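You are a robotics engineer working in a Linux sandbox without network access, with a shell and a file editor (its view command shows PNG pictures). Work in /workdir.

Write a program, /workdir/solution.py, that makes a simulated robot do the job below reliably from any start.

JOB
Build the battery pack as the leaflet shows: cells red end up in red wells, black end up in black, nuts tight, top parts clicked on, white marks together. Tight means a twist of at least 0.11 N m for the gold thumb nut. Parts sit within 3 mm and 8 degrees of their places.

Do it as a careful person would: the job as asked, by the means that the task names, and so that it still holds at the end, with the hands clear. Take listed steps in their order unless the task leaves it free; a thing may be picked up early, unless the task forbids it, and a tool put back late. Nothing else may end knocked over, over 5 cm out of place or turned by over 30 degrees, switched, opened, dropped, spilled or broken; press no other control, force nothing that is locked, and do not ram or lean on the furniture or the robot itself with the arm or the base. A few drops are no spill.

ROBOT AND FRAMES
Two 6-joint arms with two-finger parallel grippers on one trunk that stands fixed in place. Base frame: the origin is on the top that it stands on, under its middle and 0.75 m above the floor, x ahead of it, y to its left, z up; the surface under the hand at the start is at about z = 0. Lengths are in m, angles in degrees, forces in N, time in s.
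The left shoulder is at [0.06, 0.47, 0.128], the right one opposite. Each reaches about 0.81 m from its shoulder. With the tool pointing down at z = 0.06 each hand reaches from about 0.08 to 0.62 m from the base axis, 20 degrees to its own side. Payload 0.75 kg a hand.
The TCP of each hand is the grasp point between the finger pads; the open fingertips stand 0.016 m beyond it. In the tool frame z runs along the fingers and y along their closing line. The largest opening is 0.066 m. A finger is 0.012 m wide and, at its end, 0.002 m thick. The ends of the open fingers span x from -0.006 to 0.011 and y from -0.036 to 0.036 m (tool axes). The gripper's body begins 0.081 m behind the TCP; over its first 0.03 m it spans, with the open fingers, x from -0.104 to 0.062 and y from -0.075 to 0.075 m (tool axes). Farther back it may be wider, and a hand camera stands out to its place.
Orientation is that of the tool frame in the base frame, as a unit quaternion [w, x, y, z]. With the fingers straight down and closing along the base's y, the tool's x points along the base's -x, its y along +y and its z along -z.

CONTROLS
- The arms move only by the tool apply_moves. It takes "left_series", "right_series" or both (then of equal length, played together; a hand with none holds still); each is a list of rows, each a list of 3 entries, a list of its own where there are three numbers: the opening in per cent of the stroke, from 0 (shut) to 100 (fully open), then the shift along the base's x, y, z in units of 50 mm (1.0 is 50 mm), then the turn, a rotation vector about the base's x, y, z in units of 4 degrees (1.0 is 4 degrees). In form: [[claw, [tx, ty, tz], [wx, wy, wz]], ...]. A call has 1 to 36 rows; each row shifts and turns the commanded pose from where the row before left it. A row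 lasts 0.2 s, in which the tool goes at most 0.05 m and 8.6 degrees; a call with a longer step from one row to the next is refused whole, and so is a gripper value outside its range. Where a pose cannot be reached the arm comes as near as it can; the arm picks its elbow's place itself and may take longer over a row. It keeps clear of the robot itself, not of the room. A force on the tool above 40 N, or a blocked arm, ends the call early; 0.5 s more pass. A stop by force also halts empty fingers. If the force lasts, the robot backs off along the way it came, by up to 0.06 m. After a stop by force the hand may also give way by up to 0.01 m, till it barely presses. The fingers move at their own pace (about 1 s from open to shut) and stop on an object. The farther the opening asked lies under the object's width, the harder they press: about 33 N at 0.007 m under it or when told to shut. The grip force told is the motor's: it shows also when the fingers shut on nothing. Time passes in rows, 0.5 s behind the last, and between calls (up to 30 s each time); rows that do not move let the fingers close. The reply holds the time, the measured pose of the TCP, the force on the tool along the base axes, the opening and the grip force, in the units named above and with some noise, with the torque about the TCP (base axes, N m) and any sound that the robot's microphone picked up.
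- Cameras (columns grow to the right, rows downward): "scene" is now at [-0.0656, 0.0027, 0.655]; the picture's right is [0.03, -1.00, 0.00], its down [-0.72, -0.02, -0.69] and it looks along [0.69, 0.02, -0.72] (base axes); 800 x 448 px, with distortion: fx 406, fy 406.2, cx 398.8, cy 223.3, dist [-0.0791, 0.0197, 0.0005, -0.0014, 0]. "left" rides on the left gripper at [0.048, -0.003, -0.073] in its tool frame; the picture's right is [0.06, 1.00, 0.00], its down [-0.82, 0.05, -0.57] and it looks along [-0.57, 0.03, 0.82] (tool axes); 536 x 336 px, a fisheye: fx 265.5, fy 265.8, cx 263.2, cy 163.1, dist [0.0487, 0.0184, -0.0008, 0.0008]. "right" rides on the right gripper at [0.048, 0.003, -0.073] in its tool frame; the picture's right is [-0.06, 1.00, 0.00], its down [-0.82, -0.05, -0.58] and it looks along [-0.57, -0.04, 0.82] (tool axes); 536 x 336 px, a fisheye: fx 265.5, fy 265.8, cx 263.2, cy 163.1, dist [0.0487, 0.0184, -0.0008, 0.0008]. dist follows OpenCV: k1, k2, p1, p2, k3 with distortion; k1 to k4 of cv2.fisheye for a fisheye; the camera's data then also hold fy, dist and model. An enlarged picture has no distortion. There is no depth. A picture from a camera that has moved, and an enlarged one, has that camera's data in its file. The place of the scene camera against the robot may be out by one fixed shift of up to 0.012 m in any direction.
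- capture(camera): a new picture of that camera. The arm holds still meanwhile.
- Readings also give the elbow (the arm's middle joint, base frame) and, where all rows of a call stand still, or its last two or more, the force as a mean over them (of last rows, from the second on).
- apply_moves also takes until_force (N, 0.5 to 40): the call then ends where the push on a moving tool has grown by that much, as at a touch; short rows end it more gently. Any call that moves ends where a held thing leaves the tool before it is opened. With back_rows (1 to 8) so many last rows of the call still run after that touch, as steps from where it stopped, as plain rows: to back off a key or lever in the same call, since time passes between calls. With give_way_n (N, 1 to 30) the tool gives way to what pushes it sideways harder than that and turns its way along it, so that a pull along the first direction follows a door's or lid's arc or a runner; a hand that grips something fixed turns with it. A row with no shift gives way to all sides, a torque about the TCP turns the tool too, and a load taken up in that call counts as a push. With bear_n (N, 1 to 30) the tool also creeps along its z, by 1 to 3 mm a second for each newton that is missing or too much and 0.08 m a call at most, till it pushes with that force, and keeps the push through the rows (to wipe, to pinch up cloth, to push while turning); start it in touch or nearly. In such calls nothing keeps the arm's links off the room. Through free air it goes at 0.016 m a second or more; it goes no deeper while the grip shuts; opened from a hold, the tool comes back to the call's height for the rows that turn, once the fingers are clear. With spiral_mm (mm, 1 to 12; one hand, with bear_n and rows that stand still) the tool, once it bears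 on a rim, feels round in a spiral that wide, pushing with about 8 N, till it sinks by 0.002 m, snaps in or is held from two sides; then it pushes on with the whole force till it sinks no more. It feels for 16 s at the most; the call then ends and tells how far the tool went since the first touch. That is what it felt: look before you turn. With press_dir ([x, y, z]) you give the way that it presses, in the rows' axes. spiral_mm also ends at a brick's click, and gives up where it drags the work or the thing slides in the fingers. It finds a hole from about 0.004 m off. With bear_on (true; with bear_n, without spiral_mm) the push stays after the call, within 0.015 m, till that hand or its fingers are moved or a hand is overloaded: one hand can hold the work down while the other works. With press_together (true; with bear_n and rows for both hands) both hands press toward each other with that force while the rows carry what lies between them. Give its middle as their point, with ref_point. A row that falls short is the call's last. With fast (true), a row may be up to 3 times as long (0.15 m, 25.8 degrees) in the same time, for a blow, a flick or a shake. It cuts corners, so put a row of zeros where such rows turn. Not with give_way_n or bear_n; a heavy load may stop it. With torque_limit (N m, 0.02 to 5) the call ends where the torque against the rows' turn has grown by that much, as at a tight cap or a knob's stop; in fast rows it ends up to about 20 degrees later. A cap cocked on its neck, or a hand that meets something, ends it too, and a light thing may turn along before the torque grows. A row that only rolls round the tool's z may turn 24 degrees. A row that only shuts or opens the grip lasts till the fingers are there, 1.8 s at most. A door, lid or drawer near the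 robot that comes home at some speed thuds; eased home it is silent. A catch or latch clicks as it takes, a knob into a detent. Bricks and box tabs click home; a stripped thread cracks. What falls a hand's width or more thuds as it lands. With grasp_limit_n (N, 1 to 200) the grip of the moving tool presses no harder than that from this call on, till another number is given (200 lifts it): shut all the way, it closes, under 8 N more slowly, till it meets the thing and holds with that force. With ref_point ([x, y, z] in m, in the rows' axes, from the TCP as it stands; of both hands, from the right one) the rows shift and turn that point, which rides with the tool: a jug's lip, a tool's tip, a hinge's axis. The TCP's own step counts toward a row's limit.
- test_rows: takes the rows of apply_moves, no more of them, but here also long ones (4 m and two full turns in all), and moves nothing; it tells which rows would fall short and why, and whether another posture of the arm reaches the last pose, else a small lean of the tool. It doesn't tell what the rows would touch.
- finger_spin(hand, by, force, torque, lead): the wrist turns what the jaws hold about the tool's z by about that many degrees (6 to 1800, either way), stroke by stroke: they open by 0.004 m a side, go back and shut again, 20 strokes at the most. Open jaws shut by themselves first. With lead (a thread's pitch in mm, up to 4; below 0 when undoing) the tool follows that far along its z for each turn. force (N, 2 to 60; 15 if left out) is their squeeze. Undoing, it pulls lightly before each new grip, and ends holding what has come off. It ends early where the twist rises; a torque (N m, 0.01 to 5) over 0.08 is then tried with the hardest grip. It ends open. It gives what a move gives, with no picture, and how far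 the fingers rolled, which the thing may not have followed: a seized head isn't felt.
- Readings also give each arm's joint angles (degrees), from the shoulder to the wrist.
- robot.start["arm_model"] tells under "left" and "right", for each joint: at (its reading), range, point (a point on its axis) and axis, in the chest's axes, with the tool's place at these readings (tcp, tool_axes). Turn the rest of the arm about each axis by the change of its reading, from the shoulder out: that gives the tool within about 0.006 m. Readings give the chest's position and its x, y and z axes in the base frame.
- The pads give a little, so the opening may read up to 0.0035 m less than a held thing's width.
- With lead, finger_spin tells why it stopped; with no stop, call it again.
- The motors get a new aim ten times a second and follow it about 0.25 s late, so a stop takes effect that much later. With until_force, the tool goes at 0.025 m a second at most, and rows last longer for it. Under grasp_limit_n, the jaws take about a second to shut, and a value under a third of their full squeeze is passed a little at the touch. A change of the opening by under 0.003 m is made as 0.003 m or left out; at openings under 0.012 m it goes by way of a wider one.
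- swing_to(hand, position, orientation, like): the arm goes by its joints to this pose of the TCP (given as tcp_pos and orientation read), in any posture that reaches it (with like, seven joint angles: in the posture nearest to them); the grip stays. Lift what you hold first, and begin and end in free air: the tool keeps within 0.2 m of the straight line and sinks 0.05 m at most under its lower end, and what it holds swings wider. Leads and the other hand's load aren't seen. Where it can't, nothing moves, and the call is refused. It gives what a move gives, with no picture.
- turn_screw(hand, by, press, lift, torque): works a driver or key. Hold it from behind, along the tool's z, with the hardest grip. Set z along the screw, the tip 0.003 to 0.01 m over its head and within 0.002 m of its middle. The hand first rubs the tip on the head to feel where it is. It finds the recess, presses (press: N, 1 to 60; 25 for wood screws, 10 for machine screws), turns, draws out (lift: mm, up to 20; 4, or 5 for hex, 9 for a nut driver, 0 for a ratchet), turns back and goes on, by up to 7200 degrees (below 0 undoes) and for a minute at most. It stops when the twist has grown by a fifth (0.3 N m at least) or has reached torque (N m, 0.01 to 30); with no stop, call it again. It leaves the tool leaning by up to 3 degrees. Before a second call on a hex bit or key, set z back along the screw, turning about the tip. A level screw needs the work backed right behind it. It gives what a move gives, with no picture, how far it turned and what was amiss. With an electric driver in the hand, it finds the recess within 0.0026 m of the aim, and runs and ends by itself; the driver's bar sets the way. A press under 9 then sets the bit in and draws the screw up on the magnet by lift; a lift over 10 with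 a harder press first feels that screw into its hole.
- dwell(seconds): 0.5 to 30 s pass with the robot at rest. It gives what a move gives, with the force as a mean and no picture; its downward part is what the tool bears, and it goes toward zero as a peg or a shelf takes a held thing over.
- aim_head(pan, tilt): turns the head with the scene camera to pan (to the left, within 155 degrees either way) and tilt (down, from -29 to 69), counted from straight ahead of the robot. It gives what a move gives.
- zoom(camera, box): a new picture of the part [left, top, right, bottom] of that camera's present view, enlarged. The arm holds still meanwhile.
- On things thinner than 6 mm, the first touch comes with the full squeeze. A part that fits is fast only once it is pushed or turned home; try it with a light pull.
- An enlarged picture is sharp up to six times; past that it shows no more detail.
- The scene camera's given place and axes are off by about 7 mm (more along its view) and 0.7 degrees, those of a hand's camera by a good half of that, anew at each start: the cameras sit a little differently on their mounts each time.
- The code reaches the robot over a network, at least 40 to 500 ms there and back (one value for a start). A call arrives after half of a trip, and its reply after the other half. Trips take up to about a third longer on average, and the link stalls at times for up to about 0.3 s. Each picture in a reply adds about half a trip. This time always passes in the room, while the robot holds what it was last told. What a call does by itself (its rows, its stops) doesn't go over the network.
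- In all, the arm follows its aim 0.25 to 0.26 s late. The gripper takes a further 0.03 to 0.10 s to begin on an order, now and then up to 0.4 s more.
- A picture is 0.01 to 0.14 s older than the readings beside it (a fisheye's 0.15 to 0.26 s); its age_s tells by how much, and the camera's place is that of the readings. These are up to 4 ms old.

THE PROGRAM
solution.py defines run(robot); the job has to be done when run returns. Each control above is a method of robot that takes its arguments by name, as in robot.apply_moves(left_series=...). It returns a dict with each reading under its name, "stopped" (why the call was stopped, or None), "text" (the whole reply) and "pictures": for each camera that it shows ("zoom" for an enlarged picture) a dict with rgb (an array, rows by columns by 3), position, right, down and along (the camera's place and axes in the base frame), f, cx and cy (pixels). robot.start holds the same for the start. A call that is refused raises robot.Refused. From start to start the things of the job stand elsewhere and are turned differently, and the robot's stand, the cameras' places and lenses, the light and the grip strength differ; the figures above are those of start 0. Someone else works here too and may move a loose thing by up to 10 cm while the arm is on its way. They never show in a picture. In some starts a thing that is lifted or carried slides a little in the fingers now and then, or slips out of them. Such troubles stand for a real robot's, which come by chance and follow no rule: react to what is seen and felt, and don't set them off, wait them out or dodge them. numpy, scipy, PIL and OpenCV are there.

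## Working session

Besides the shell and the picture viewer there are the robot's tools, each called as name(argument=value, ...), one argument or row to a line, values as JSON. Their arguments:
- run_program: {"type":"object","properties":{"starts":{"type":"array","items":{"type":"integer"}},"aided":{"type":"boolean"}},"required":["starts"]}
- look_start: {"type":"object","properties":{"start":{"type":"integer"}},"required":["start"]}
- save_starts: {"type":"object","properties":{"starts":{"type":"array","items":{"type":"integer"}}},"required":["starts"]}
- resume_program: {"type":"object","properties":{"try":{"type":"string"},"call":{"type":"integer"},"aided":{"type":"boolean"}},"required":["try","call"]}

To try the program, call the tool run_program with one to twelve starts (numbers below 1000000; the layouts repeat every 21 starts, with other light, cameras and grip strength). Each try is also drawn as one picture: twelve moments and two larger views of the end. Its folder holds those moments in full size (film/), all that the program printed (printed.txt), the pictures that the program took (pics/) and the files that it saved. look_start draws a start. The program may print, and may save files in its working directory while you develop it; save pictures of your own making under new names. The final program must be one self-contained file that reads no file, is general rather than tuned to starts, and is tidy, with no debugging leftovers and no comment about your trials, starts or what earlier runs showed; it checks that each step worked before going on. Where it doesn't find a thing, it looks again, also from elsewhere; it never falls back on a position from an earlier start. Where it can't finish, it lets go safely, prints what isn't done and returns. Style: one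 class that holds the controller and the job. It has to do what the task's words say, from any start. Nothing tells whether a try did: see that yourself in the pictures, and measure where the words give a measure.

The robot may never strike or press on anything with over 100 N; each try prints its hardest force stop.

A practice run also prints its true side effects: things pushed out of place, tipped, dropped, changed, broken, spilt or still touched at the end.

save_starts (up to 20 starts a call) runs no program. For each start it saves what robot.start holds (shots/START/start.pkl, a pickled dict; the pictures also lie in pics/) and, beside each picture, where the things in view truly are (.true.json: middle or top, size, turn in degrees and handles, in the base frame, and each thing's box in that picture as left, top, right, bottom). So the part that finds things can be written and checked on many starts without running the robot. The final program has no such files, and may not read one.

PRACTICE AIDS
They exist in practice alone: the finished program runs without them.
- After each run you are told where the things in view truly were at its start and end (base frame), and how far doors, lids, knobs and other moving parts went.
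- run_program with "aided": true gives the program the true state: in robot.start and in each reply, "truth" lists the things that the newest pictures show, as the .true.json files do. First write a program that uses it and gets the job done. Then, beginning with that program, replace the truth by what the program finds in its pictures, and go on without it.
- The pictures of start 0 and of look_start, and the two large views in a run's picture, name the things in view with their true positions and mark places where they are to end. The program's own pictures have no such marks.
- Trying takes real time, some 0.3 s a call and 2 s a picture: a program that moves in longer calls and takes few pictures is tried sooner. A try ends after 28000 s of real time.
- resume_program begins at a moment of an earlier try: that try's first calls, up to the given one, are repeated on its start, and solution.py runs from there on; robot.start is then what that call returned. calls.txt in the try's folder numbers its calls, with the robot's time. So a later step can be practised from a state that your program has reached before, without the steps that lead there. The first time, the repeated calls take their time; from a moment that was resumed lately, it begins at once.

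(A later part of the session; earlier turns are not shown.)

```bash
cd /workdir && grep -v "  look\|  cal \|  feel\|looked\| tiles\|   nut \|  bear\|  down\|twist" runs/023_start21/dev.txt | cut -c1-170 | head -120
```

```text
34 mount [ 0.9  -2.38 -0.62 -0.42 -0.21 -0.2 ] [[0.64, 45.0], [0.83, 50.0], [0.76, 48.0], [0.86, 54.0]]
44 calib left [ -1.14  -0.16  -0.21   1.44  -0.88  -3.67  18.99 -14.21  -0.31] mount [ 0.92 -2.54 -0.65 -0.48 -0.2  -0.3 ]
49 mount [-4.2   0.15 -2.11  0.15  0.08  0.05] [[0.62, 43.0], [0.84, 43.0], [0.81, 50.0], [0.48, 46.0]]
59 calib right [ -1.79  -0.15   0.05   3.84   0.19   2.95  12.11 -17.4   -0.35] mount [-4.12  0.33 -2.58  0.2   0.14  0.14]
59 ===== 0 a cell in a red well cpu 14
62 plan 8.7 [('right', 33, 18, [32, 27, 89, 17, 33, -24]), ('right', 35, 18, [56, 41, 63, -21, 46, 38])]
93     pushed [-0.46 -0.12 -0.87] [ 0.01 -0.22  0.16] F [0.3, 0.6, 0.2] open 17.0
97   miss [0.66 0.46 0.23] holder [-0.68 -0.63 -0.1 ]
97 ===== 1 a cell in a red well cpu 18
100 plan 7.0 [('right', 35, 18, [42, 17, 106, 36, 32, -60]), ('right', 35, 18, [51, 42, 60, 18, 46, -31])]
128     pushed [ 0.54  0.02 -0.36] [-0.01  0.19 -0.03] F [-1.0, -2.7, 5.0] open 16.6
132   miss [0.55 0.   0.42] holder [-0.69 -0.74 -0.14]
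132 ===== 2 a cell in a red well cpu 21
135 plan 7.2 [('right', 18, 18, [32, 29, 81, -5, 53, 19]), ('right', 20, 18, [56, 40, 59, -14, 67, 46])]
163     pushed [-0.38 -0.62  0.16] [-0.32 -0.28 -0.31] F [1.1, 1.5, -0.8] open 17.0
167   miss [0.84 0.5  0.95] holder [-0.59 -0.56 -0.1 ]
167 ===== 3 a cell in a black well cpu 25
170 plan 17.2 [('right', 49, 18, [3, 38, 79, 43, 91, 53]), ('right', 40, 18, [27, 28, 68, 40, 88, -96]), ('left', 80, 18, [-51, 31, 89, -123, 32, -109]), ('left', 20, 18,
Trouble: the holder has moved.
201 plan 15.2 [('right', 45, 18, [20, 38, 75, 40, 89, 56]), ('right', 47, 18, [41, 27, 64, 32, 53, -66]), ('left', 42, 18, [-40, 22, 68, -26, 55, 64]), ('left', 50, 18, [
253     pushed [ 0.05 -0.43 -0.97] [-0.14  0.11  0.01] F [-0.3, 0.0, 2.8] open 16.6
257   miss [ 0.62 -1.64  1.03] holder [-18.74 -69.43  21.52]
257 ===== 4 a cell in a black well cpu 45
260 plan 16.1 [('right', 40, 18, [14, 24, 98, 18, 94, 25]), ('right', 50, 18, [46, 20, 75, 18, 37, -24]), ('left', 56, 18, [-31, 31, 62, -55, 68, -64]), ('left', 40, 18, 
315     pushed [ 0.67 -0.4  -0.35] [-0.09 -0.12 -0.12] F [3.6, -3.6, 5.4] open 17.0
319   miss [ 0.86 -1.07  0.7 ] holder [-18.75 -69.25  21.49]
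319 ===== 5 a cell in a black well cpu 53
322 plan 16.6 [('right', 40, 18, [10, 33, 83, 27, 94, 40]), ('right', 50, 18, [46, 20, 75, 18, 37, -24]), ('left', 60, 18, [-30, 33, 61, -60, 71, -61]), ('left', 35, 18, 
370     pushed [-0.67  0.58  1.  ] [ 0.27 -0.16 -0.15] F [-1.4, 3.8, 3.1] open 16.6
374   miss [1.55 0.57 0.66] holder [-18.74 -69.45  21.51]
374 ===== 6 the spacer frame cpu 61
377 plan 6.8 [('right', 20, 59, [30, 12, 117, 25, 44, 103]), ('right', 20, 59, [42, 40, 61, 19, 73, 107])]
415     pushed [-0.33 -0.28 -0.09] [ 0.15 -0.12  0.01] F [-4.9, -5.0, 1.3] open 57.7
419   miss [ 0.23 -0.03  0.13] holder [-18.67 -69.36  21.53]
419 ===== 7 a link cpu 68
422 plan 10.6 [('left', 34, 32, [-20, 24, 102, -44, 47, 94]), ('left', 35, 32, [-53, 43, 53, -12, 50, 21])]
450     pushed [1.04 1.51 1.11] [ 0.07 -0.26  0.35] F [0.7, -1.5, -0.6] open 32.9
454   miss [0.34 0.31 1.09] holder [-18.76 -69.36  21.48]
454 ===== 8 a link cpu 74
457 plan 10.6 [('left', 28, 32, [-13, 41, 69, 3, 97, 6]), ('left', 30, 32, [-52, 36, 64, -11, 51, -158])]
489     pushed [-1.71  1.18  0.14] [ 0.24  0.21 -0.2 ] F [4.1, -3.8, -1.4] open 32.9
493   miss [0.63 0.05 0.76] holder [-18.78 -69.43  21.45]
493 ===== 9 a link cpu 81
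496 plan 20.2 [('left', 33, 12, [-41, 49, 58, 12, 42, -24]), ('left', 40, 12, [-2, 11, 127, -65, 37, 111]), ('left', 40, 32, [-7, 40, 76, -23, 97, -32]), ('left', 40, 32,
526 plan 9.1 [('left', 40, 32, [-7, 41, 75, -22, 98, -32]), ('left', 40, 32, [-50, 25, 88, -25, 31, -143])]
557     pushed [-0.9  -0.45  0.24] [-0.15  0.03 -0.15] F [-4.3, 5.3, 3.5] open 32.9
561   miss [0.65 0.2  1.08] holder [-18.6  -69.45  21.42]
561 ===== 10 the cover cpu 92
564 plan 8.9 [('left', 29, 56, [-17, 9, 126, -42, 44, 105]), ('left', 30, 56, [-52, 37, 61, -10, 54, 21])]
594     pushed [-0.48  0.32  0.05] [ 0.07 -0.01  0.06] F [-0.3, 0.3, -3.8] open 55.1
598   miss [1.4  0.   0.31] holder [-18.9  -69.33  21.51]
598 ===== 11 a thumb nut cpu 99
601 plan 6.2 [('left', 15, 22, [-14, -3, 137, 6, 32, -17]), ('left', 15, 22, [-55, 30, 66, 4, 69, -16])]
627   miss [0.2  4.38 0.36] holder [-17.72 -68.47  22.25]
627 stroke left 30 165.0 [-64.  43.  48.  30.  91. -93.]
744 STOPPED stopped in row 15 (left hand): the torque grew by the amount asked; the commanded pose is now the measured one
766 ===== 12 a thumb nut cpu 121
769 plan 6.2 [('right', 14, 22, [17, 19, 105, -1, 41, 2]), ('right', 15, 22, [43, 30, 66, -4, 69, 16])]
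804   miss [0.2  4.26 0.41] holder [-10.48 -63.35  28.52]
804 stroke right 30 165.0 [ 31.  43.  47.  30.  92. -94.]
933 STOPPED stopped in row 21 (right hand): the torque grew by the amount asked; the commanded pose is now the measured one
949 ===== 13 the balance module cpu 140
952 plan 9.5 [('left', 35, 25, [-47, 22, 107, -43, 27, 68]), ('left', 35, 25, [-53, 39, 57, -7, 49, 13])]
985     pushed [-1.92  2.95  1.89] [0.38 0.21 0.2 ] F [-1.9, 3.0, 3.2] open 23.7
989   miss [2.47 1.68 0.38] holder [-10.66 -61.74  28.07]
1005 SOUND ['heard: snap']
1011   miss [0.22 0.67 2.15] holder [-13.78 -61.46  27.68]
1011 ===== 14 the fuse cpu 156
1014 plan 27.2 [('left', 23, 28, [-9, 37, 76, -23, 74, 113]), ('left', 21, 28, [-64, 30, 88, 24, 59, -90]), ('right', 26, 28, [69, 50, 54, -24, 63, 64]), ('right', 60, 28
1044 plan 15.5 [('right', 28, 28, [70, 48, 57, -26, 61, 67]), ('right', 60, 28, [63, 19, 104, -87, 30, -74])]
1046 STOPPED stopped in row 28 (right hand): the force on the tool passed its limit at 40 N (the readings are from after the stop); the commanded pose is now the measured
Trouble: the right arm was stopped (stopped in row 28 (right hand): the force on the tool passed its limit at 40 N (the readings are from after the stop); the commanded p
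1053 plan 1000.0 []
Trouble: no way was found to bring a fuse to its place.
1056 plan 1000.0 []
Trouble: no way was found to bring a fuse to its place.
1059 plan 1000.0 []
Trouble: no way was found to bring a fuse to its place.
1062 plan 1000.0 []
Trouble: no way was found to bring a fuse to its place.
1065 plan 1000.0 []
Trouble: no way was found to bring a fuse to its place.
1068 plan 1000.0 []
Trouble: no way was found to bring a fuse to its place.
1071 plan 1000.0 []
Trouble: no way was found to bring a fuse to its place.
1074 plan 1000.0 []
Trouble: no way was found to bring a fuse to its place.
GAVE UP the fuse
calls 1074 cpu 207
```

```bash
cd /workdir && grep -v "  look\|  cal \|  feel\|looked\| tiles\|   nut \|  bear\|  down\|twist" runs/023_start22/dev.txt | cut -c1-170 | head -120
```

```text
35 mount [-3.45 -0.43 -2.02 -0.2   0.03  0.06] [[0.71, 43.0], [0.71, 47.0], [0.74, 48.0], [0.68, 51.0]]
45 calib left [ 0.06 -0.09  0.05  0.7   0.51  1.05  9.07  4.72 -0.58] mount [-3.3  -0.44 -2.32 -0.17  0.    0.04]
50 mount [-11.12   1.04   5.17   0.57   0.08   0.48] [[0.61, 42.0], [0.64, 42.0], [0.8, 52.0], [0.8, 49.0]]
60 calib right [ 0.55  0.04 -0.08 -1.38 -1.05 -4.47  4.91  7.05  0.3 ] mount [-10.99   1.36   4.68   0.71   0.09   0.57]
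60 ===== 0 a cell in a red well cpu 14
63 plan 10.0 [('right', 50, 18, [25, 38, 78, 56, 63, -103]), ('right', 50, 18, [49, 48, 57, -30, 30, 39])]
119     pushed [ 1.5  -1.13  0.41] [ 0.07  0.1  -0.18] F [-6.0, -8.1, 11.3] open 16.8
123   miss [0.63 0.08 1.02] holder [ 0.92 -1.22 -0.63]
123 ===== 1 a cell in a red well cpu 21
126 plan 9.9 [('right', 49, 18, [17, 30, 92, 64, 37, -88]), ('right', 50, 18, [50, 48, 57, -10, 26, 13])]
149 STOPPED stopped in row 2 (right hand): the force on the tool passed its limit at 40 N (the readings are from after the stop); the commanded pose is now the measured o
Trouble: the right arm was stopped (stopped in row 2 (right hand): the force on the tool passed its limit at 40 N (the readings are from after the stop); the commanded po
169 plan 7.0 [('left', 25, 18, [-40, 28, 83, -19, 49, 45]), ('left', 25, 18, [-45, 41, 60, 14, 58, -34])]
204     pushed [-1.31  1.23  0.63] [ 0.08  0.18 -0.07] F [1.0, -2.4, -0.7] open 17.3
208   miss [0.59 0.3  0.68] holder [ 0.72 -0.85 -0.65]
208 ===== 2 a cell in a red well cpu 34
211 plan 9.2 [('right', 44, 18, [20, 36, 78, 37, 31, -49]), ('right', 45, 18, [53, 43, 64, -40, 43, 61])]
242     pushed [ 0.07  0.51 -0.89] [-0.17 -0.13  0.15] F [-0.9, -0.1, 2.9] open 16.8
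246   miss [1.23 0.14 1.55] holder [ 0.54 -0.8  -0.56]
246 ===== 3 a cell in a black well cpu 40
249 plan 17.2 [('right', 40, 18, [1, 42, 65, 38, 85, 68]), ('right', 52, 18, [54, 35, 62, 25, 36, -13]), ('left', 35, 18, [-28, 26, 68, -35, 88, 95]), ('left', 55, 18, [-
296     pushed [-0.07  0.49  0.51] [ 0.45 -0.61 -0.06] F [-1.5, 1.7, 6.3] open 17.0
300   miss [0.78 1.3  0.77] holder [ 0.44 -0.84 -0.57]
300 ===== 4 a cell in a black well cpu 50
303 plan 18.7 [('right', 40, 18, [-2, 42, 66, 42, 68, 88]), ('right', 52, 18, [54, 35, 62, 25, 36, -13]), ('left', 30, 18, [-30, 26, 67, -30, 88, 92]), ('left', 60, 18, [
343 STOPPED stopped in row 22 (left hand): the force on the tool passed its limit at 40 N (the readings are from after the stop); the commanded pose is now the measured o
Trouble: the left arm was stopped (stopped in row 22 (left hand): the force on the tool passed its limit at 40 N (the readings are from after the stop); the commanded pos
363 plan 10.1 [('left', 50, 18, [8, 33, 88, -37, 94, -42]), ('left', 50, 18, [-51, 43, 67, 52, 43, 104])]
396     pushed [ 3.58 -0.44  1.32] [ 0.08 -0.91 -0.23] F [2.5, -4.3, 5.9] open 17.0
400   miss [0.66 1.51 0.5 ] holder [ 7.37 49.74 -5.81]
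400 ===== 5 a cell in a black well cpu 73
403 plan 15.3 [('right', 39, 18, [26, 42, 64, 21, 39, -31]), ('right', 52, 18, [36, 23, 73, 43, 50, 101]), ('left', 56, 18, [-36, 23, 75, -51, 47, -94]), ('left', 35, 18,
449     pushed [ 0.26 -0.91  0.03] [-0.29  0.32  0.02] F [-7.9, 5.8, 2.7] open 16.8
453   miss [ 0.07 -0.78  0.43] holder [ 7.39 49.71 -5.81]
453 ===== 6 the spacer frame cpu 80
456 plan 11.7 [('right', 45, 21, [5, 20, 115, 63, 48, -117]), ('right', 45, 21, [38, 45, 60, 35, 40, -52])]
526     pushed [-0.63  0.48 -0.22] [-0.1  -0.14  0.26] F [0.8, -0.8, 4.9] open 18.7
530   miss [0.49 0.12 0.14] holder [11.47 51.69 -3.43]
530 ===== 7 a link cpu 88
533 plan 12.7 [('left', 35, 12, [-9, 54, 48, -35, 83, -76]), ('left', 35, 12, [-49, 45, 51, 28, 61, 126])]
564     pushed [-0.51  0.12 -0.26] [ 0.   -0.01  0.4 ] F [-6.0, 7.3, -4.6] open 10.8
568   miss [ 0.57 -1.13  0.94] holder [11.25 51.71 -3.48]
568 ===== 8 a link cpu 99
572 plan 10.1 [('left', 30, 12, [-25, 43, 66, 32, 71, -99]), ('left', 30, 12, [-45, 42, 55, 22, 62, -48])]
607     pushed [ 0.26 -0.34  0.55] [ 0.14 -0.03  0.22] F [-10.5, 8.8, 1.9] open 10.8
611   miss [0.53 0.06 0.6 ] holder [11.58 51.7  -3.35]
611 ===== 9 a link cpu 105
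615 plan 16.7 [('left', 52, 32, [-19, 45, 72, -61, 32, 82]), ('left', 50, 32, [-20, 42, 63, -52, 68, 91])]
641     pushed [0.63 0.29 0.17] [-0.27  0.08  0.09] F [-1.0, 0.8, 5.0] open 32.9
645   miss [0.19 0.02 0.26] holder [11.03 51.35 -3.18]
645 ===== 10 the cover cpu 112
648 plan 1000.0 []
Trouble: no way was found to bring a cover to its place.
653 plan 1000.0 []
Trouble: no way was found to bring a cover to its place.
656 plan 1000.0 []
Trouble: no way was found to bring a cover to its place.
659 plan 1000.0 []
Trouble: no way was found to bring a cover to its place.
662 plan 1000.0 []
Trouble: no way was found to bring a cover to its place.
665 plan 1000.0 []
Trouble: no way was found to bring a cover to its place.
668 plan 1000.0 []
Trouble: no way was found to bring a cover to its place.
671 plan 1000.0 []
Trouble: no way was found to bring a cover to its place.
674 plan 1000.0 []
Trouble: no way was found to bring a cover to its place.
677 plan 1000.0 []
Trouble: no way was found to bring a cover to its place.
GAVE UP the cover
calls 677 cpu 127
```

```bash
cd /workdir; ls; wc -l src/*.py; cat mk.sh; ls runs | tail -20
```

```text
dev
mk.sh
mont.py
pics
runs
shots
snap_0.txt
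snap_1.txt
snap_10.txt
snap_11.txt
snap_12.txt
snap_2.txt
snap_3.txt
snap_4.txt
snap_5.txt
snap_6.txt
snap_7.txt
snap_8.txt
snap_9.txt
snap_a.txt
snap_b.txt
solution.py
src
start0
tr.py
v
  297 src/10_geometry.py
  145 src/20_arm.py
  123 src/25_parts.py
  275 src/30_vision.py
   91 src/35_search.py
  418 src/40_class.py
  363 src/45_handling.py
  126 src/50_job.py
 1838 total
#!/bin/bash
# mk.sh [extra dev files...]
cd /workdir; python3 - "$@" <<'P'
import sys,glob
t=''
for f in sorted(glob.glob('src/*.py')):
    s=open(f).read()
    t+=('\n\n' if t and s.startswith('# ---') else '')+s
for f in sys.argv[1:]: t+=open(f).read()
compile(t,'solution.py','exec'); open('solution.py','w').write(t); print(t.count('\n'),'lines')
P
011_start9
012_start9
013_start9
014_start0
014_start9
015_start0
015_start1
015_start2
015_start3
015_start4
015_start5
016_start9
017_start9
018_start9
019_start9
020_start9
021_start9
022_start9
023_start21
023_start22
```

```bash
cd /workdir; cat src/10_geometry.py src/20_arm.py src/25_parts.py
```

```text
"""Builds the six-cell battery pack with two arms, guided by models of the parts fitted to the pictures.

Lengths are in mm and angles in degrees; a pose is a 4 x 4 matrix.
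"""
import itertools
from types import SimpleNamespace as Record

import cv2
import numpy as np
from scipy.linalg import block_diag
from scipy.spatial import ConvexHull
from scipy.spatial.transform import Rotation

norm, inverse = np.linalg.norm, np.linalg.inv
X, Y, Z = np.eye(3)


# ---------------------------------------------------------------- geometry

def unit(v):
    return v / (norm(v, axis=-1, keepdims=True) + 1e-12)


def turn(vector):
    """The rotation matrix of a rotation vector in degrees."""
    return cv2.Rodrigues(np.radians(np.asarray(vector, float)))[0]


def turn_vector(R):
    return Rotation.from_matrix(R).as_rotvec(degrees=True)


def pose(p=(0, 0, 0), R=None):
    T = np.eye(4)
    T[:3, 3] = p
    if R is not None:
        T[:3, :3] = R
    return T


def place(T, points):
    """Points carried by a pose, or by each pose of a stack."""
    shift = T[..., None, :3, 3] if T.ndim > 2 else T[:3, 3]
    return np.asarray(points, float) @ np.swapaxes(T[..., :3, :3], -1, -2) + shift


def hinge(axis, degrees, at=(0, 0, 0)):
    """The poses at a point that are turned by one or many angles about axis 0, 1 or 2."""
    a = np.radians(degrees)
    T = np.tile(pose(at), np.shape(a) + (1, 1))
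    i, j = (axis + 1) % 3, (axis + 2) % 3
    T[..., i, i] = T[..., j, j] = np.cos(a)
    T[..., j, i], T[..., i, j] = np.sin(a), -np.sin(a)
    return T


def shifted(T, by):
    return pose(by) @ T


def about(point, vector):
    """The motion that turns about a point."""
    R = turn(vector)
    return pose(point - R @ point, R)


def angle(a, b):
    return np.degrees(np.arccos(np.clip(unit(a) @ unit(b), -1, 1)))


def wrap(degrees, period=360):
    return (degrees + period / 2) % period - period / 2


def heading(v):
    return np.degrees(np.arctan2(v[1], v[0]))


def turn_onto(a, b):
    """The rotation vector that takes direction a to direction b."""
    return unit(np.cross(a, b)) * angle(a, b)


def twist_between(A, B):
    """The shift and the rotation vector that take pose A to pose B."""
    return np.r_[B[:3, 3] - A[:3, 3], turn_vector(B[:3, :3] @ A[:3, :3].T)]


def twisted(T, twist):
    return pose(T[:3, 3] + twist[:3], turn(twist[3:]) @ T[:3, :3])


def between(A, B, share):
    return twisted(A, share * twist_between(A, B))


def apart(A, B):
    """The distance and the angle between two poses."""
    return norm(twist_between(A, B).reshape(2, 3), axis=1)


def tool(azimuth, lean):
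    """A tool orientation whose fingers close level and lean from straight down toward an azimuth."""
    return turn(azimuth * Z) @ turn(-lean * Y) @ np.diag([-1.0, 1, -1])


def around(centre, half):
    """The corners of a box about a point."""
    return np.array(centre) + np.array(list(itertools.product((-1, 1), repeat=3))) * half


def ramp(value, low, high):
    return np.clip((value - low) / (high - low), 0, 1)


# ---------------------------------------------------------------- solids

RED, ORANGE, GOLD, YELLOW, GREEN, TEAL, BLUE, WHITE, BLACK, GREY, STEEL, MAT, ANY = range(13)
BRIGHTNESS = np.array([1, 1, 1, 1, 1, 1, 1, 2.2, 0.25, 1, 1, 1, 1])


def box(colour, x, y, z, half_x, half_y):
    """A box about x, y that spans the pair of heights z."""
    return 'box', (x - half_x, y - half_y, z[0], x + half_x, y + half_y, z[1], colour)


def tube(colour, x, y, z, radius, bore=0):
    """An upright cylinder or tube about x, y that spans the pair of heights z."""
    return 'tube', (x, y, z[0], z[1], radius, bore, colour)


def hull(colour, corners):
    return 'hull', (np.array(corners, float), colour)


def frame(colour, x, y, z, half_x, half_y, wall):
    """The four walls of a rectangular socket."""
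    return ([box(colour, x + s * (half_x - wall / 2), y, z, wall / 2, half_y) for s in (-1, 1)]
            + [box(colour, x, y + s * (half_y - wall / 2), z, half_x, wall / 2) for s in (-1, 1)])


def solid(*pieces):
    """A shape made of boxes, tubes and convex hulls, with points and tangents along its edges."""
    shape = Record(boxes=np.array([p for k, p in pieces if k == 'box'], float).reshape(-1, 7),
                   tubes=np.array([p for k, p in pieces if k == 'tube'], float).reshape(-1, 7), hulls=[])
    lines, points, tangents = [], [], []
    for b in shape.boxes:
        corners = np.array(list(itertools.product(*zip(b[:3], b[3:6]))))
        lines += [corners[[i, i | bit]] for i in range(8) for bit in (1, 2, 4) if not i & bit]
    for corners, colour in (p for k, p in pieces if k == 'hull'):
        faces = ConvexHull(corners)
        shape.hulls.append((np.unique(faces.equations.round(6), axis=0), colour))
        lines += [corners[list(pair)] for pair in
                  sorted({pair for face in faces.simplices for pair in itertools.combinations(sorted(face), 2)})]
    for a, b in lines:
        n = int(np.clip(norm(b - a) / 2.37, 2, 40))
        points.append(a + np.outer((np.arange(n) + 0.7) / (n + 0.4), b - a))
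        tangents.append(np.tile(unit(b - a), (n, 1)))
    a = np.linspace(0, 2 * np.pi, 32, endpoint=False)
    for x, y, low, high, radius, bore, _ in shape.tubes:
        for r, z in itertools.product((radius, bore) if bore else (radius,), (low, high)):
            points.append(np.c_[x + r * np.cos(a), y + r * np.sin(a), z + 0 * a])
            tangents.append(np.c_[-np.sin(a), np.cos(a), 0 * a])
    shape.points, shape.tangents = np.vstack(points), np.vstack(tangents)
    shape.low, shape.high = shape.points.min(0), shape.points.max(0)
    shape.middle, shape.radius = (shape.low + shape.high) / 2, norm(shape.high - shape.low) / 2
    return shape


def thinned(points, spacing):
    return points[np.unique(points // spacing, axis=0, return_index=True)[1]]


def skin(shape, spacing):
    """Points spread over the surface of a shape made of boxes."""
    points = []
    for b in shape.boxes:
        lines = [np.linspace(low, high, int((high - low) / spacing) + 2) for low, high in zip(b[:3], b[3:6])]
        grid = np.stack(np.meshgrid(*lines), -1).reshape(-1, 3)
        points.append(grid[((grid == b[:3]) | (grid == b[3:6])).any(1)])
    return np.vstack(points)


def body(shape, T, **more):
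    return Record(shape=shape, T=T, **more)


def middle(thing):
    return place(thing.T, thing.shape.middle)


def gaps(points, bodies, within=40):
    """How far each point lies from the nearest of the bodies, up to a limit."""
    flat = points.reshape(-1, 3)
    nearest = np.full(len(flat), float(within))
    low, high = flat.min(0), flat.max(0)
    for thing in bodies:
        if norm(middle(thing) - np.clip(middle(thing), low, high)) < thing.shape.radius + within:
            local = place(inverse(thing.T), flat)
            near = np.flatnonzero(((local > thing.shape.low - within) & (local < thing.shape.high + within)).all(1))
            nearest[near] = np.minimum(nearest[near], distance_to(thing.shape, local[near]))
    return nearest.reshape(points.shape[:-1])


def outline(shape, eye):
    """The shape's edge points and tangents, with the flanks of its cylinders as seen from the eye."""
    points, tangents = [shape.points], [shape.tangents]
    share = np.linspace(0.08, 0.92, 12)
    for x, y, low, high, radius, _, _ in shape.tubes:
        distance = np.hypot(eye[0] - x, eye[1] - y)
        if distance > radius and high - low > 2:
            for side in (-1, 1):
                a = np.arctan2(eye[1] - y, eye[0] - x) + side * np.arccos(radius / distance)
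                foot = [x + 1.002 * radius * np.cos(a), y + 1.002 * radius * np.sin(a), low]
                points.append(foot + np.outer(share * (high - low), Z))
                tangents.append(np.tile(Z, (len(share), 1)))
    return np.vstack(points), np.vstack(tangents)


def distance_to(shape, points):
    """How far points in the shape's frame lie outside it."""
    nearest = np.full(len(points), np.inf)
    for b in shape.boxes:
        beyond = np.maximum(b[:3] - points, points - b[3:6])
        nearest = np.minimum(nearest, norm(np.maximum(beyond, 0), axis=1) + np.minimum(beyond.max(1), 0))
    for x, y, low, high, radius, bore, _ in shape.tubes:
        out = np.hypot(points[:, 0] - x, points[:, 1] - y)
        side = np.maximum(out - radius, bore - out) if bore else out - radius
        end = np.maximum(low - points[:, 2], points[:, 2] - high)
        outside = np.hypot(np.maximum(side, 0), np.maximum(end, 0))
        nearest = np.minimum(nearest, outside + np.minimum(np.maximum(side, end), 0))
    for planes, _ in shape.hulls:
        nearest = np.minimum(nearest, (points @ planes[:, :3].T + planes[:, 3]).max(1))
    return nearest


def cast_shape(shape, eye, rays):
    """Depth, colour and normal where rays from the eye first meet the shape, all in its own frame."""
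    rays = np.where(np.abs(rays) < 1e-9, 1e-9, rays)
    depth, colour, normal = np.full(len(rays), np.inf), np.full(len(rays), ANY), np.zeros(rays.shape)
    rows = np.arange(len(rays))

    def take(t, colours, normals_of):
        k = t.argmin(1)
        hit = t[rows, k] < depth
        depth[hit], colour[hit] = t[rows, k][hit], colours[k[hit]]
        normal[hit] = normals_of(rows[hit], k[hit])

    if len(shape.boxes):
        a, b = ((shape.boxes[:, i:i + 3] - eye) / rays[:, None] for i in (0, 3))
        enter, leave = np.minimum(a, b), np.maximum(a, b).min(2)
        first = enter.max(2)
        take(np.where((first < leave) & (first > 0), first, np.inf), shape.boxes[:, 6],
             lambda i, k: -np.sign(rays[i]) * np.eye(3)[enter[i, k].argmax(1)])
    if len(shape.tubes):
        t = shape.tubes
        off = eye[:2] - t[:, :2]
        flat = (rays[:, :2] ** 2).sum(1)[:, None]
        nearest = -(rays[:, :2] @ off.T) / flat
        miss = (off ** 2).sum(1) - nearest ** 2 * flat
        outer, inner = (np.sqrt(np.maximum(t[:, i] ** 2 - miss, 0) / flat) for i in (4, 5))
        a, b = ((t[:, i] - eye[2]) / rays[:, 2:] for i in (2, 3))
        cap = np.minimum(a, b)
        first, leave = np.maximum(cap, nearest - outer), np.minimum(np.maximum(a, b), nearest + outer)
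        in_bore = np.abs(first - nearest) < inner
        first = np.where(in_bore, nearest + inner, first)

        def tube_normals(i, k):
            wall = unit(off[k] + first[i, k, None] * rays[i, :2]) * np.where(in_bore[i, k], -1, 1)[:, None]
            return np.where((first[i, k] == cap[i, k])[:, None], -np.sign(rays[i]) * Z, np.c_[wall, 0 * i])

        take(np.where((first < leave) & (first > 0), first, np.inf), t[:, 6], tube_normals)
    for planes, paint in shape.hulls:
        slope = rays @ planes[:, :3].T
        cross = -(planes[:, :3] @ eye + planes[:, 3]) / np.where(slope == 0, 1e-12, slope)
        enter = np.where(slope < 0, cross, -np.inf)
        first, leave = enter.max(1), np.where(slope < 0, np.inf, cross).min(1)
        take(np.where((first < leave) & (first > 0), first, np.inf)[:, None], np.array([paint]),
             lambda i, k: planes[enter[i].argmax(1), :3])
    return depth, colour, normal


def cast(bodies, eye, rays):
    """Depth, colour, normal and index of the body that each unit ray from the eye meets first."""
    depth, colour = np.full(len(rays), np.inf), np.full(len(rays), ANY)
    normal, which = np.zeros(rays.shape), np.full(len(rays), -1)
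    for index, thing in enumerate(bodies):
        to_middle = middle(thing) - eye
        near = np.flatnonzero(to_middle @ to_middle - (rays @ to_middle) ** 2 < thing.shape.radius ** 2)
        if len(near):
            d, c, n = cast_shape(thing.shape, place(inverse(thing.T), eye), rays[near] @ thing.T[:3, :3])
            front = d < depth[near]
            i = near[front]
            depth[i], colour[i], normal[i], which[i] = d[front], c[front], n[front] @ thing.T[:3, :3].T, index
    return depth, colour, normal, which


# ---------------------------------------------------------------- the arms

UPPER_ARM, FOREARM, HAND = np.array([59.55, 0, 300]), 300, 200
JOINT_LOW = np.array([-170, -100, 17, -150, 8, -168])
JOINT_HIGH = np.array([170, 66, 165, 150, 120, 168])
JOINT_AXES = (2, 1, 1, 2, 1, 2)
FRICTION = np.array([0.12, 0.55, 0.25, 0.08, 0.1, 0.1])
STIFFNESS = np.radians([43, 265, 227, 78, 37, 10.4]) * 1000
LINK_WEIGHTS = np.array([[0, 0, 0], [1, 0.3, 0.4], [0, 0.7, 0], [0, 0, 0.4], [0, 0, 0.2], [0, 0, 0]])
PASSING_ERROR = np.repeat([0.8, 0.2], 3)
ERROR_SPREAD = np.r_[0.8, 0.8, 0.8, 2.5, 2.5, 2.5,    # joint offsets
                     10, 10, 2,                       # place of the shoulder
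                     [0.4] * 6,                       # sag that the motors do not sense
                     1, 1,                            # lengths of the upper arm and the forearm
                     [0.7] * 3, [0.4] * 3,            # place of the fingers on the wrist
                     PASSING_ERROR]                   # what holds only near the present pose
FULL_OPENING = 66
TIP = np.array([3.0, 0, 16])
BLOCKED = 1000.0


def joint_frames(shoulder, q):
    """The frames of the six joints and of the tool, for one or many sets of joint angles."""
    frames = [hinge(2, q[..., 0], shoulder)]
    for k, (axis, at) in enumerate([(1, 0 * Z), (1, UPPER_ARM), (2, FOREARM * Z), (1, 0 * Z), (2, 0 * Z)], 1):
        frames.append(frames[-1] @ hinge(axis, q[..., k], at))
    return frames + [frames[-1] @ pose(HAND * Z)]


def tool_pose(shoulder, q):
    return joint_frames(shoulder, q)[-1]


def joint_angles(shoulder, T):
    """The joint angles for one or many tool poses; a pose too far off gives an elbow angle out of range."""
    wrist = T[..., :3, 3] - HAND * T[..., :3, 2] - shoulder
    upper, kink = norm(UPPER_ARM), np.arctan2(UPPER_ARM[0], UPPER_ARM[2])
    bend = np.arccos(np.clip(((wrist ** 2).sum(-1) - upper ** 2 - FOREARM ** 2) / (2 * upper * FOREARM), -1, 1))
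    waist = np.arctan2(wrist[..., 1], wrist[..., 0])
    lift = (np.arctan2(norm(wrist[..., :2], axis=-1), wrist[..., 2]) - kink
            - np.arctan2(FOREARM * np.sin(bend), upper + FOREARM * np.cos(bend)))
    forearm = hinge(2, np.degrees(waist)) @ hinge(1, np.degrees(lift + bend + kink))
    M = np.swapaxes(forearm, -1, -2) @ T
    return np.degrees(np.stack([waist, lift, bend + kink, np.arctan2(M[..., 1, 2], M[..., 0, 2]),
                                np.arccos(np.clip(M[..., 2, 2], -1, 1)), np.arctan2(M[..., 2, 1], -M[..., 2, 0])], -1))


def joint_room(q):
    return np.minimum(q - JOINT_LOW, JOINT_HIGH - q).min(-1)


def jacobian(shoulder, q, point=None):
    """The shift of a point (the TCP if none is given) and the turn of the tool for one degree of each joint."""
    *frames, T = joint_frames(shoulder, q)
    axes = np.array([F[:3, axis] for F, axis in zip(frames, JOINT_AXES)])
    levers = (T[:3, 3] if point is None else point) - np.array([F[:3, 3] for F in frames])
    return np.vstack([np.radians(np.cross(axes, levers)).T, axes.T])


def sag(q):
    """How far each joint hangs behind its command under the weight of the arm."""
    frames = joint_frames(0 * Z, q)
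    axes = np.array([F[:3, axis] for F, axis in zip(frames, JOINT_AXES)])
    links = np.array([frames[1][:3, :3] @ unit(UPPER_ARM), frames[2][:3, 2], frames[6][:3, 2]])
    return (LINK_WEIGHTS * (axes @ np.cross(links, Z).T)).sum(1)


def error_map(arm, read):
    """How the true pose of a hand moves with each of the arm's unknown errors (see ERROR_SPREAD)."""
    q = read + arm.errors[:6]
    frames, J = joint_frames(arm.shoulder, q), jacobian(arm.shoulder, q)
    stretch = np.vstack([np.c_[frames[1][:3, 2], frames[2][:3, 2]], np.zeros((3, 2))])
    R = frames[-1][:3, :3]
    return np.hstack([J, np.eye(6)[:, :3], J * sag(q), stretch, block_diag(R, R), np.eye(6)])


def true_pose(arm, read):
    """Where a hand truly is at these joint readings, by what is known of the arm's errors."""
    return twisted(tool_pose(arm.shoulder, read + arm.errors[:6]), error_map(arm, read)[:, 6:] @ arm.errors[6:])


def reading_for(arm, T):
    """The joint readings at which a hand truly is at a pose."""
    wanted = joint_angles(arm.base, T)
    read = wanted - arm.errors[:6]
    for _ in range(2):
        read = read + wrap(wanted - joint_angles(arm.base, true_pose(arm, read)))
    return read


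def finger(side, sections):
    return hull(BLACK, [(x, side * y, z) for z, xs, ys in sections for x in xs for y in ys])


FINGER_SECTIONS = [(16, (-2, 8), (0, 1.6)), (-30, (-19.2, 16.9), (4.8, 22.3)), (-80, (-28, 28), (8, 32))]
FINGERTIPS = [solid(finger(side, FINGER_SECTIONS[:2])) for side in (1, -1)]
FINGER_ROOTS = [solid(finger(side, FINGER_SECTIONS[1:])) for side in (1, -1)]
PALM = solid(box(BLACK, 4, 0, (-110, -81), 30, 75), box(BLACK, 50, 0, (-95, -66), 14, 14),
             box(BLACK, -5, 0, (-150, -110), 32, 27), box(BLACK, -72, 0, (-156, -100), 34, 24))
PALM_CORNERS = PALM.points[ConvexHull(PALM.points).vertices]
LINKS = [(1, solid(box(BLACK, 0, 0, (60, 300), 20, 20), box(BLACK, 30, 0, (275, 325), 52, 46))),
         (2, solid(box(BLACK, 0, 0, (-20, 70), 22, 54), box(BLACK, 0, 0, (70, 200), 20, 26))),
         (3, solid(box(BLACK, 0, 0, (-110, 15), 24, 32))),
         (4, solid(box(BLACK, 0, 0, (-15, 60), 24, 38)))]

for piece, least, ample in ([(tip, 0.4, 3) for tip in FINGERTIPS] + [(root, 1.5, 10) for root in FINGER_ROOTS]
                            + [(PALM, 4, 20)] + [(link, 6, 35) for _, link in LINKS]):
    piece.least, piece.ample, piece.probes = least, ample, thinned(piece.points, ample / 2 + 1)


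def arm_bodies(base, T, opening):
    """The two fingertips, the roots of the fingers, the palm and the links of an arm whose hand is at T."""
    frames = joint_frames(base, joint_angles(base, T))
    jaws = [T @ pose(side * opening / 2 * Y) for side in (1, -1, 1, -1)]
    return ([body(shape, jaw) for shape, jaw in zip(FINGERTIPS + FINGER_ROOTS, jaws)] + [body(PALM, T)]
            + [body(shape, frames[k]) for k, shape in LINKS])


def crowding(movers, obstacles):
    """A cost that grows as moving bodies come near the obstacles, and is BLOCKED where they come too near."""
    cost = 0
    for mover in movers:
        shape, centre = mover.shape, middle(mover)
        near = [thing for thing, distance in zip(obstacles.bodies, norm(obstacles.middles - centre, axis=1) - obstacles.radii)
                if distance < shape.radius + shape.ample]
        gap = min(gaps(place(mover.T, shape.probes), near, shape.ample).min(),
                  gaps(obstacles.points, [mover], shape.ample).min())
        cost += BLOCKED if gap < shape.least else 4 * ((shape.ample - gap) / (shape.ample - shape.least)) ** 2
    return cost


def obstacle_set(bodies):
    return Record(bodies=bodies, middles=np.array([middle(thing) for thing in bodies]),
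                  radii=np.array([thing.shape.radius for thing in bodies]),
                  points=thinned(np.vstack([place(thing.T, thing.shape.points) for thing in bodies]), 4))


def posture_cost(arm, T):
    """How ill each of many hand poses suits an arm; BLOCKED where it is out of reach or below the bench."""
    q = joint_angles(arm.base, T) - arm.errors[:6]
    room = np.minimum(joint_room(q), 0.8 * (q[..., 2] - 34))
    lowest = place(T, PALM_CORNERS)[..., 2].min(-1)
    cost = (3 * ramp(room, 25, 3) ** 2 + 0.4 * (1 + T[..., 2, 2]) / 0.3 + 0.3 * (q[..., 5] / 150) ** 2
            + 0.3 * (q[..., 3] / 90) ** 2 + 4 * ramp(lowest, 30, 9) ** 2)
    return np.where((room > 3) & (lowest > 9) & (np.abs(q[..., 0]) < 100), cost, BLOCKED)
# ---------------------------------------------------------------- the kit

WELLS = [(x, y, RED if (x > 0) == (y == 0) else BLACK) for x in (16.5, -16.5) for y in (38, 0, -38)]
POSTS = (78, -78)
TRAY_FLOOR, WELL_FLOOR, SPACER_SEAT, LINK_SEAT, COVER_SEAT, STUD_TOP = 5, 12, 56, 71, 93, 107
CELL_LENGTH, COVER_FACE = 65, 6
NUT_OPENING, SWING_STEP = 36, 7.5
STUD_AT, SOCKET_AT, FRAME_AT = (12, 40), (-12, 16), (0, -27)

HOLDER = solid(*[tube(colour, x, y, (WELL_FLOOR, 26), 13.45, 9.6) for x, y, colour in WELLS],
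               *[tube(WHITE, x, y, (WELL_FLOOR - 0.2, WELL_FLOOR + 0.1), 6) for x, y, _ in WELLS],
               *[tube(BLACK, 0, y, (WELL_FLOOR, SPACER_SEAT), 8.3) for y in POSTS],
               *[tube(BLACK, 0, y, (SPACER_SEAT, COVER_SEAT), 5) for y in POSTS],
               *[tube(STEEL, 0, y, (COVER_SEAT, STUD_TOP), 2.4) for y in POSTS],
               box(YELLOW, 34.3, 75.2, (WELL_FLOOR, 20), 7.6, 9), box(WHITE, 38, 0, (WELL_FLOOR, 12.2), 4.6, 35))
HOLDER_PLATE = solid(box(GREY, 0, 0, (0, WELL_FLOOR), 45, 95))
FITTINGS = [*frame(GREY, 0, 0, (0, 4.4), 140, 420, 3.8),
            *[tube(GREY, x, y, (0, 14), 12.9, 10.5) for x in (25, 85) for y in (-170, -225, -280)],
            *[box(GREY, -75, -250 + y, (0, 11.5), 34.7, 3.7) for y in (-55, 55)],
            *[box(GREY, -80, 250 + y, (0, 11.5), 32.5, 3.7) for y in (-55, 55)],
            box(GREY, 0, 250, (0, 8.4), 5.5, 17)]
TRAY, TRAY_FITTINGS = solid(box(GREY, 0, 0, (-TRAY_FLOOR, 0), 140, 420), *FITTINGS), solid(*FITTINGS)
BENCH = solid(box(MAT, -150, 0, (-TRAY_FLOOR - 30, -TRAY_FLOOR), 340, 700))

LEAFLET_FOOT = solid(box(STEEL, 0, 0, (0, 2), 96, 210))
LEAFLET_SHEET = solid(hull(WHITE, [(x + dx, y, z + 0.6 * dx) for x, z in ((96, 4), (-54, 265)) for dx in (0, -3)
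                                   for y in (-210, 210)]))
LEAFLET_RIBS = solid(hull(ANY, [(x, y, z) for x, z in ((90, 2), (-85, 2), (-25, 200)) for y in (-128, 128)]))

UPRIGHT, INVERTED, ON_SIDE, ON_EDGE = np.eye(3), turn(180 * X), turn(90 * Y), turn(90 * X)
SPINS = np.arange(0, 360, 15)
LEANS = np.arange(-175, 181, 5)


def grasps(point, width, azimuths, cost=0.0, leans=LEANS, deeper=0.0, higher=0.0):
    """Grasps with the fingertips' middle at a point of the part, for each azimuth and lean of the tool.

    A leaning tool goes so much deeper and higher, which keeps the fingertips' corners well placed.
    """
    found = []
    for azimuth, lean in itertools.product(azimuths, leans):
        slant = np.sin(np.radians(lean))
        ahead = deeper * slant * turn(azimuth * Z) @ X + higher * abs(slant) * Z
        found.append(Record(T=pose(point + ahead, tool(azimuth, lean)) @ pose(-TIP), width=width, cost=cost))
    return found


def kind(name, shape, colours, spins, rests, holds, gates, push):
    """A kind of part.

    colours mark it in a picture, spins are the turns that leave it alike and rests its ways to lie;
    gates are the heights over its seat at which it meets something, and push is the force that seats it.
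    """
    shape.least, shape.ample, shape.probes = 3, 25, thinned(shape.points, 6)
    return Record(name=name, shape=shape, colours=colours, spins=hinge(2, np.array(spins)), rests=rests,
                  grasps=holds, gates=gates, push=push)


FROM_ABOVE, FROM_BELOW = LEANS[np.abs(LEANS) <= 90], LEANS[np.abs(LEANS) >= 90]
ALONG_X, ALONG_Y = (0, 180), (90, 270)

CELL = kind('cell', solid(tube(BLACK, 0, 0, (0, 11.3), 9), tube(TEAL, 0, 0, (11.3, 52.7), 9),
                          tube(RED, 0, 0, (52.7, CELL_LENGTH), 9), tube(STEEL, 0, 0, (CELL_LENGTH, 65.2), 4.2)),
            [TEAL], SPINS, [UPRIGHT, INVERTED, ON_SIDE],
            [grasp for depth, cost in ((15, 0), (10, 1)) for z, leans in ((65 - depth, FROM_ABOVE), (depth, FROM_BELOW))
             for grasp in grasps(z * Z, 18, [0], cost, leans, 2.5)], [14], 10)
SPACER = kind('spacer frame', solid(*[tube(WHITE, x, y, (0, 10), 12.85, 9.6) for x, y, _ in WELLS],
                                    *[tube(WHITE, 0, y, (0, 10), 10.5, 5.6) for y in POSTS],
                                    box(WHITE, 0, 0, (0, 10), 4, 70),
                                    *[box(WHITE, x, y, (3, 10), 2.6, 8) for x in (-16.5, 16.5) for y in (-19, 19)]),
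              [WHITE], (0, 180), [UPRIGHT],
              [g for y in (0, 38, -38) for g in grasps(np.array([0, y, 3]), 58.7, ALONG_Y, abs(y) / 20, FROM_ABOVE, 2)] +
              grasps(np.array([0, -78, 3]), 21, range(30, 151, 15), 4, FROM_ABOVE, 2) +
              grasps(np.array([0, -78, 3]), 21, range(210, 331, 15), 4, FROM_ABOVE, 2), [37, 21], 6)
LINK = kind('link', solid(*[tube(ORANGE, x, 0, (0, 10), 12.45) for x in (-16.5, 16.5)],
                          box(ORANGE, 0, 0, (7, 10), 16.5, 9), box(ORANGE, 0, 0, (10, 22), 16, 5.9)),
            [ORANGE], (0, 180), [UPRIGHT, INVERTED, ON_EDGE],
            grasps(np.array([0, 0, 15]), 12, [0], 0, FROM_ABOVE) +
            grasps(np.array([0, 0, 15.5]), 32, [90], 0.5, FROM_ABOVE, 1) +
            grasps(np.array([0, 0, 5]), 58, [90], 2, LEANS), [7], 8)
COVER = kind('cover', solid(box(BLUE, 0, 0, (1.8, COVER_FACE), 27.8, 91.9),
                            *[tube(BLACK, 0, y, (5.9, 6.05), 3.3) for y in POSTS],
                            tube(YELLOW, *STUD_AT, (6, 15.3), 5.4), box(GREEN, *SOCKET_AT, (6, 14), 5.4, 17.1),
                            *frame(BLACK, *FRAME_AT, (6, 11.3), 12.8, 20.8, 2.4),
                            box(WHITE, 17.1, FRAME_AT[1], (6, 6.2), 2.2, 6)),
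             [BLUE], (0,), [UPRIGHT, INVERTED],
             [grasp for y, aside in ((0, 0), (30, 2), (-30, 2), (55, 5), (-55, 5)) for z, shallow in ((0, 0), (2.8, 2))
              for grasp in grasps(np.array([0, y, z]), 56, ALONG_Y, aside + shallow, FROM_ABOVE, 0, 5)], [14], 5)
NUT = kind('nut', solid(tube(GOLD, 0, 0, (0, 5), 6.3), tube(GOLD, 0, 0, (5, 14), 11),
                        tube(BLACK, 0, 0, (-0.05, 14.05), 2.7)),
           [GOLD], SPINS, [UPRIGHT, turn(45 * Y), INVERTED, ON_SIDE], grasps(np.array([0, 0, 8]), 22, [0], 0, LEANS, 2), [8.5], 3)
CAP = kind('cap', solid(tube(YELLOW, 0, 0, (0, 15.5), 8.8)),
           [GOLD], SPINS, [UPRIGHT, ON_SIDE], grasps(np.array([0, 0, 8]), 17.6, [0], 0, LEANS, 2), [9.5], 28)
FUSE = kind('fuse', solid(box(GREEN, 0, 0, (9.8, 28), 3.8, 14), box(GREEN, 0, 0, (28, 31), 4.9, 14.6),
                          *[box(WHITE, 0, y, (0, 9.8), 0.4, 4.1) for y in (-8.5, 8.5)]),
            [GREEN], (0, 180), [turn(86 * Y), UPRIGHT],
            grasps(np.array([0, 0, 19]), 28, [0], 0.5, LEANS) +
            grasps(np.array([0, 0, 18]), 8, [90], 0, FROM_ABOVE), [8], 28)
MODULE = kind('module', solid(box(BLACK, 0, 0, (0, 10.2), 9.9, 18.1), box(RED, 0, 0, (10.2, 12), 12.55, 20.05),
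                              *[box(BLACK, -3, y, (12, 12.4), 5.3, 4.1) for y in (-12, 0, 12)],
                              box(WHITE, 9.9, 0, (12, 12.2), 2.1, 7)),
              [RED], (0,), [UPRIGHT, INVERTED],
              grasps(np.array([0, 0, 9.5]), 25, ALONG_Y, 0, LEANS) +
              grasps(np.array([0, 0, 9.5]), 40, ALONG_X, 0.3, LEANS), [5.5], 28)
BASE = kind('holder', HOLDER, [RED], (0,), [UPRIGHT], [], [], 0)
KIT = [(COVER, 1), (CELL, 6), (SPACER, 1), (LINK, 3), (FUSE, 1), (MODULE, 1), (NUT, 2), (CAP, 1)]


def target_place(name, kind, at, R=UPRIGHT, on=None):
    """A place of the pack, in the frame of the holder or of the part that it lies on."""
    return Record(name=name, kind=kind, T=pose(at, R), on=on)


PLACES = ([target_place('a cell in a red well', CELL, [x, y, WELL_FLOOR]) for x, y, colour in WELLS if colour == RED]
          + [target_place('a cell in a black well', CELL, [x, y, WELL_FLOOR + CELL_LENGTH], INVERTED)
             for x, y, colour in WELLS if colour == BLACK]
          + [target_place('the spacer frame', SPACER, [0, 0, SPACER_SEAT])]
          + [target_place('a link', LINK, [0, y, LINK_SEAT]) for y in (-38, 0, 38)]
          + [target_place('the cover', COVER, [0, 0, COVER_SEAT])]
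          + [target_place('a thumb nut', NUT, [0, y, COVER_SEAT + COVER_FACE]) for y in POSTS]
          + [target_place('the balance module', MODULE, [*FRAME_AT, COVER_FACE], on=COVER),
             target_place('the fuse', FUSE, [*SOCKET_AT, COVER_FACE], on=COVER),
             target_place('the dust cap', CAP, [*STUD_AT, COVER_FACE], on=COVER)])
```

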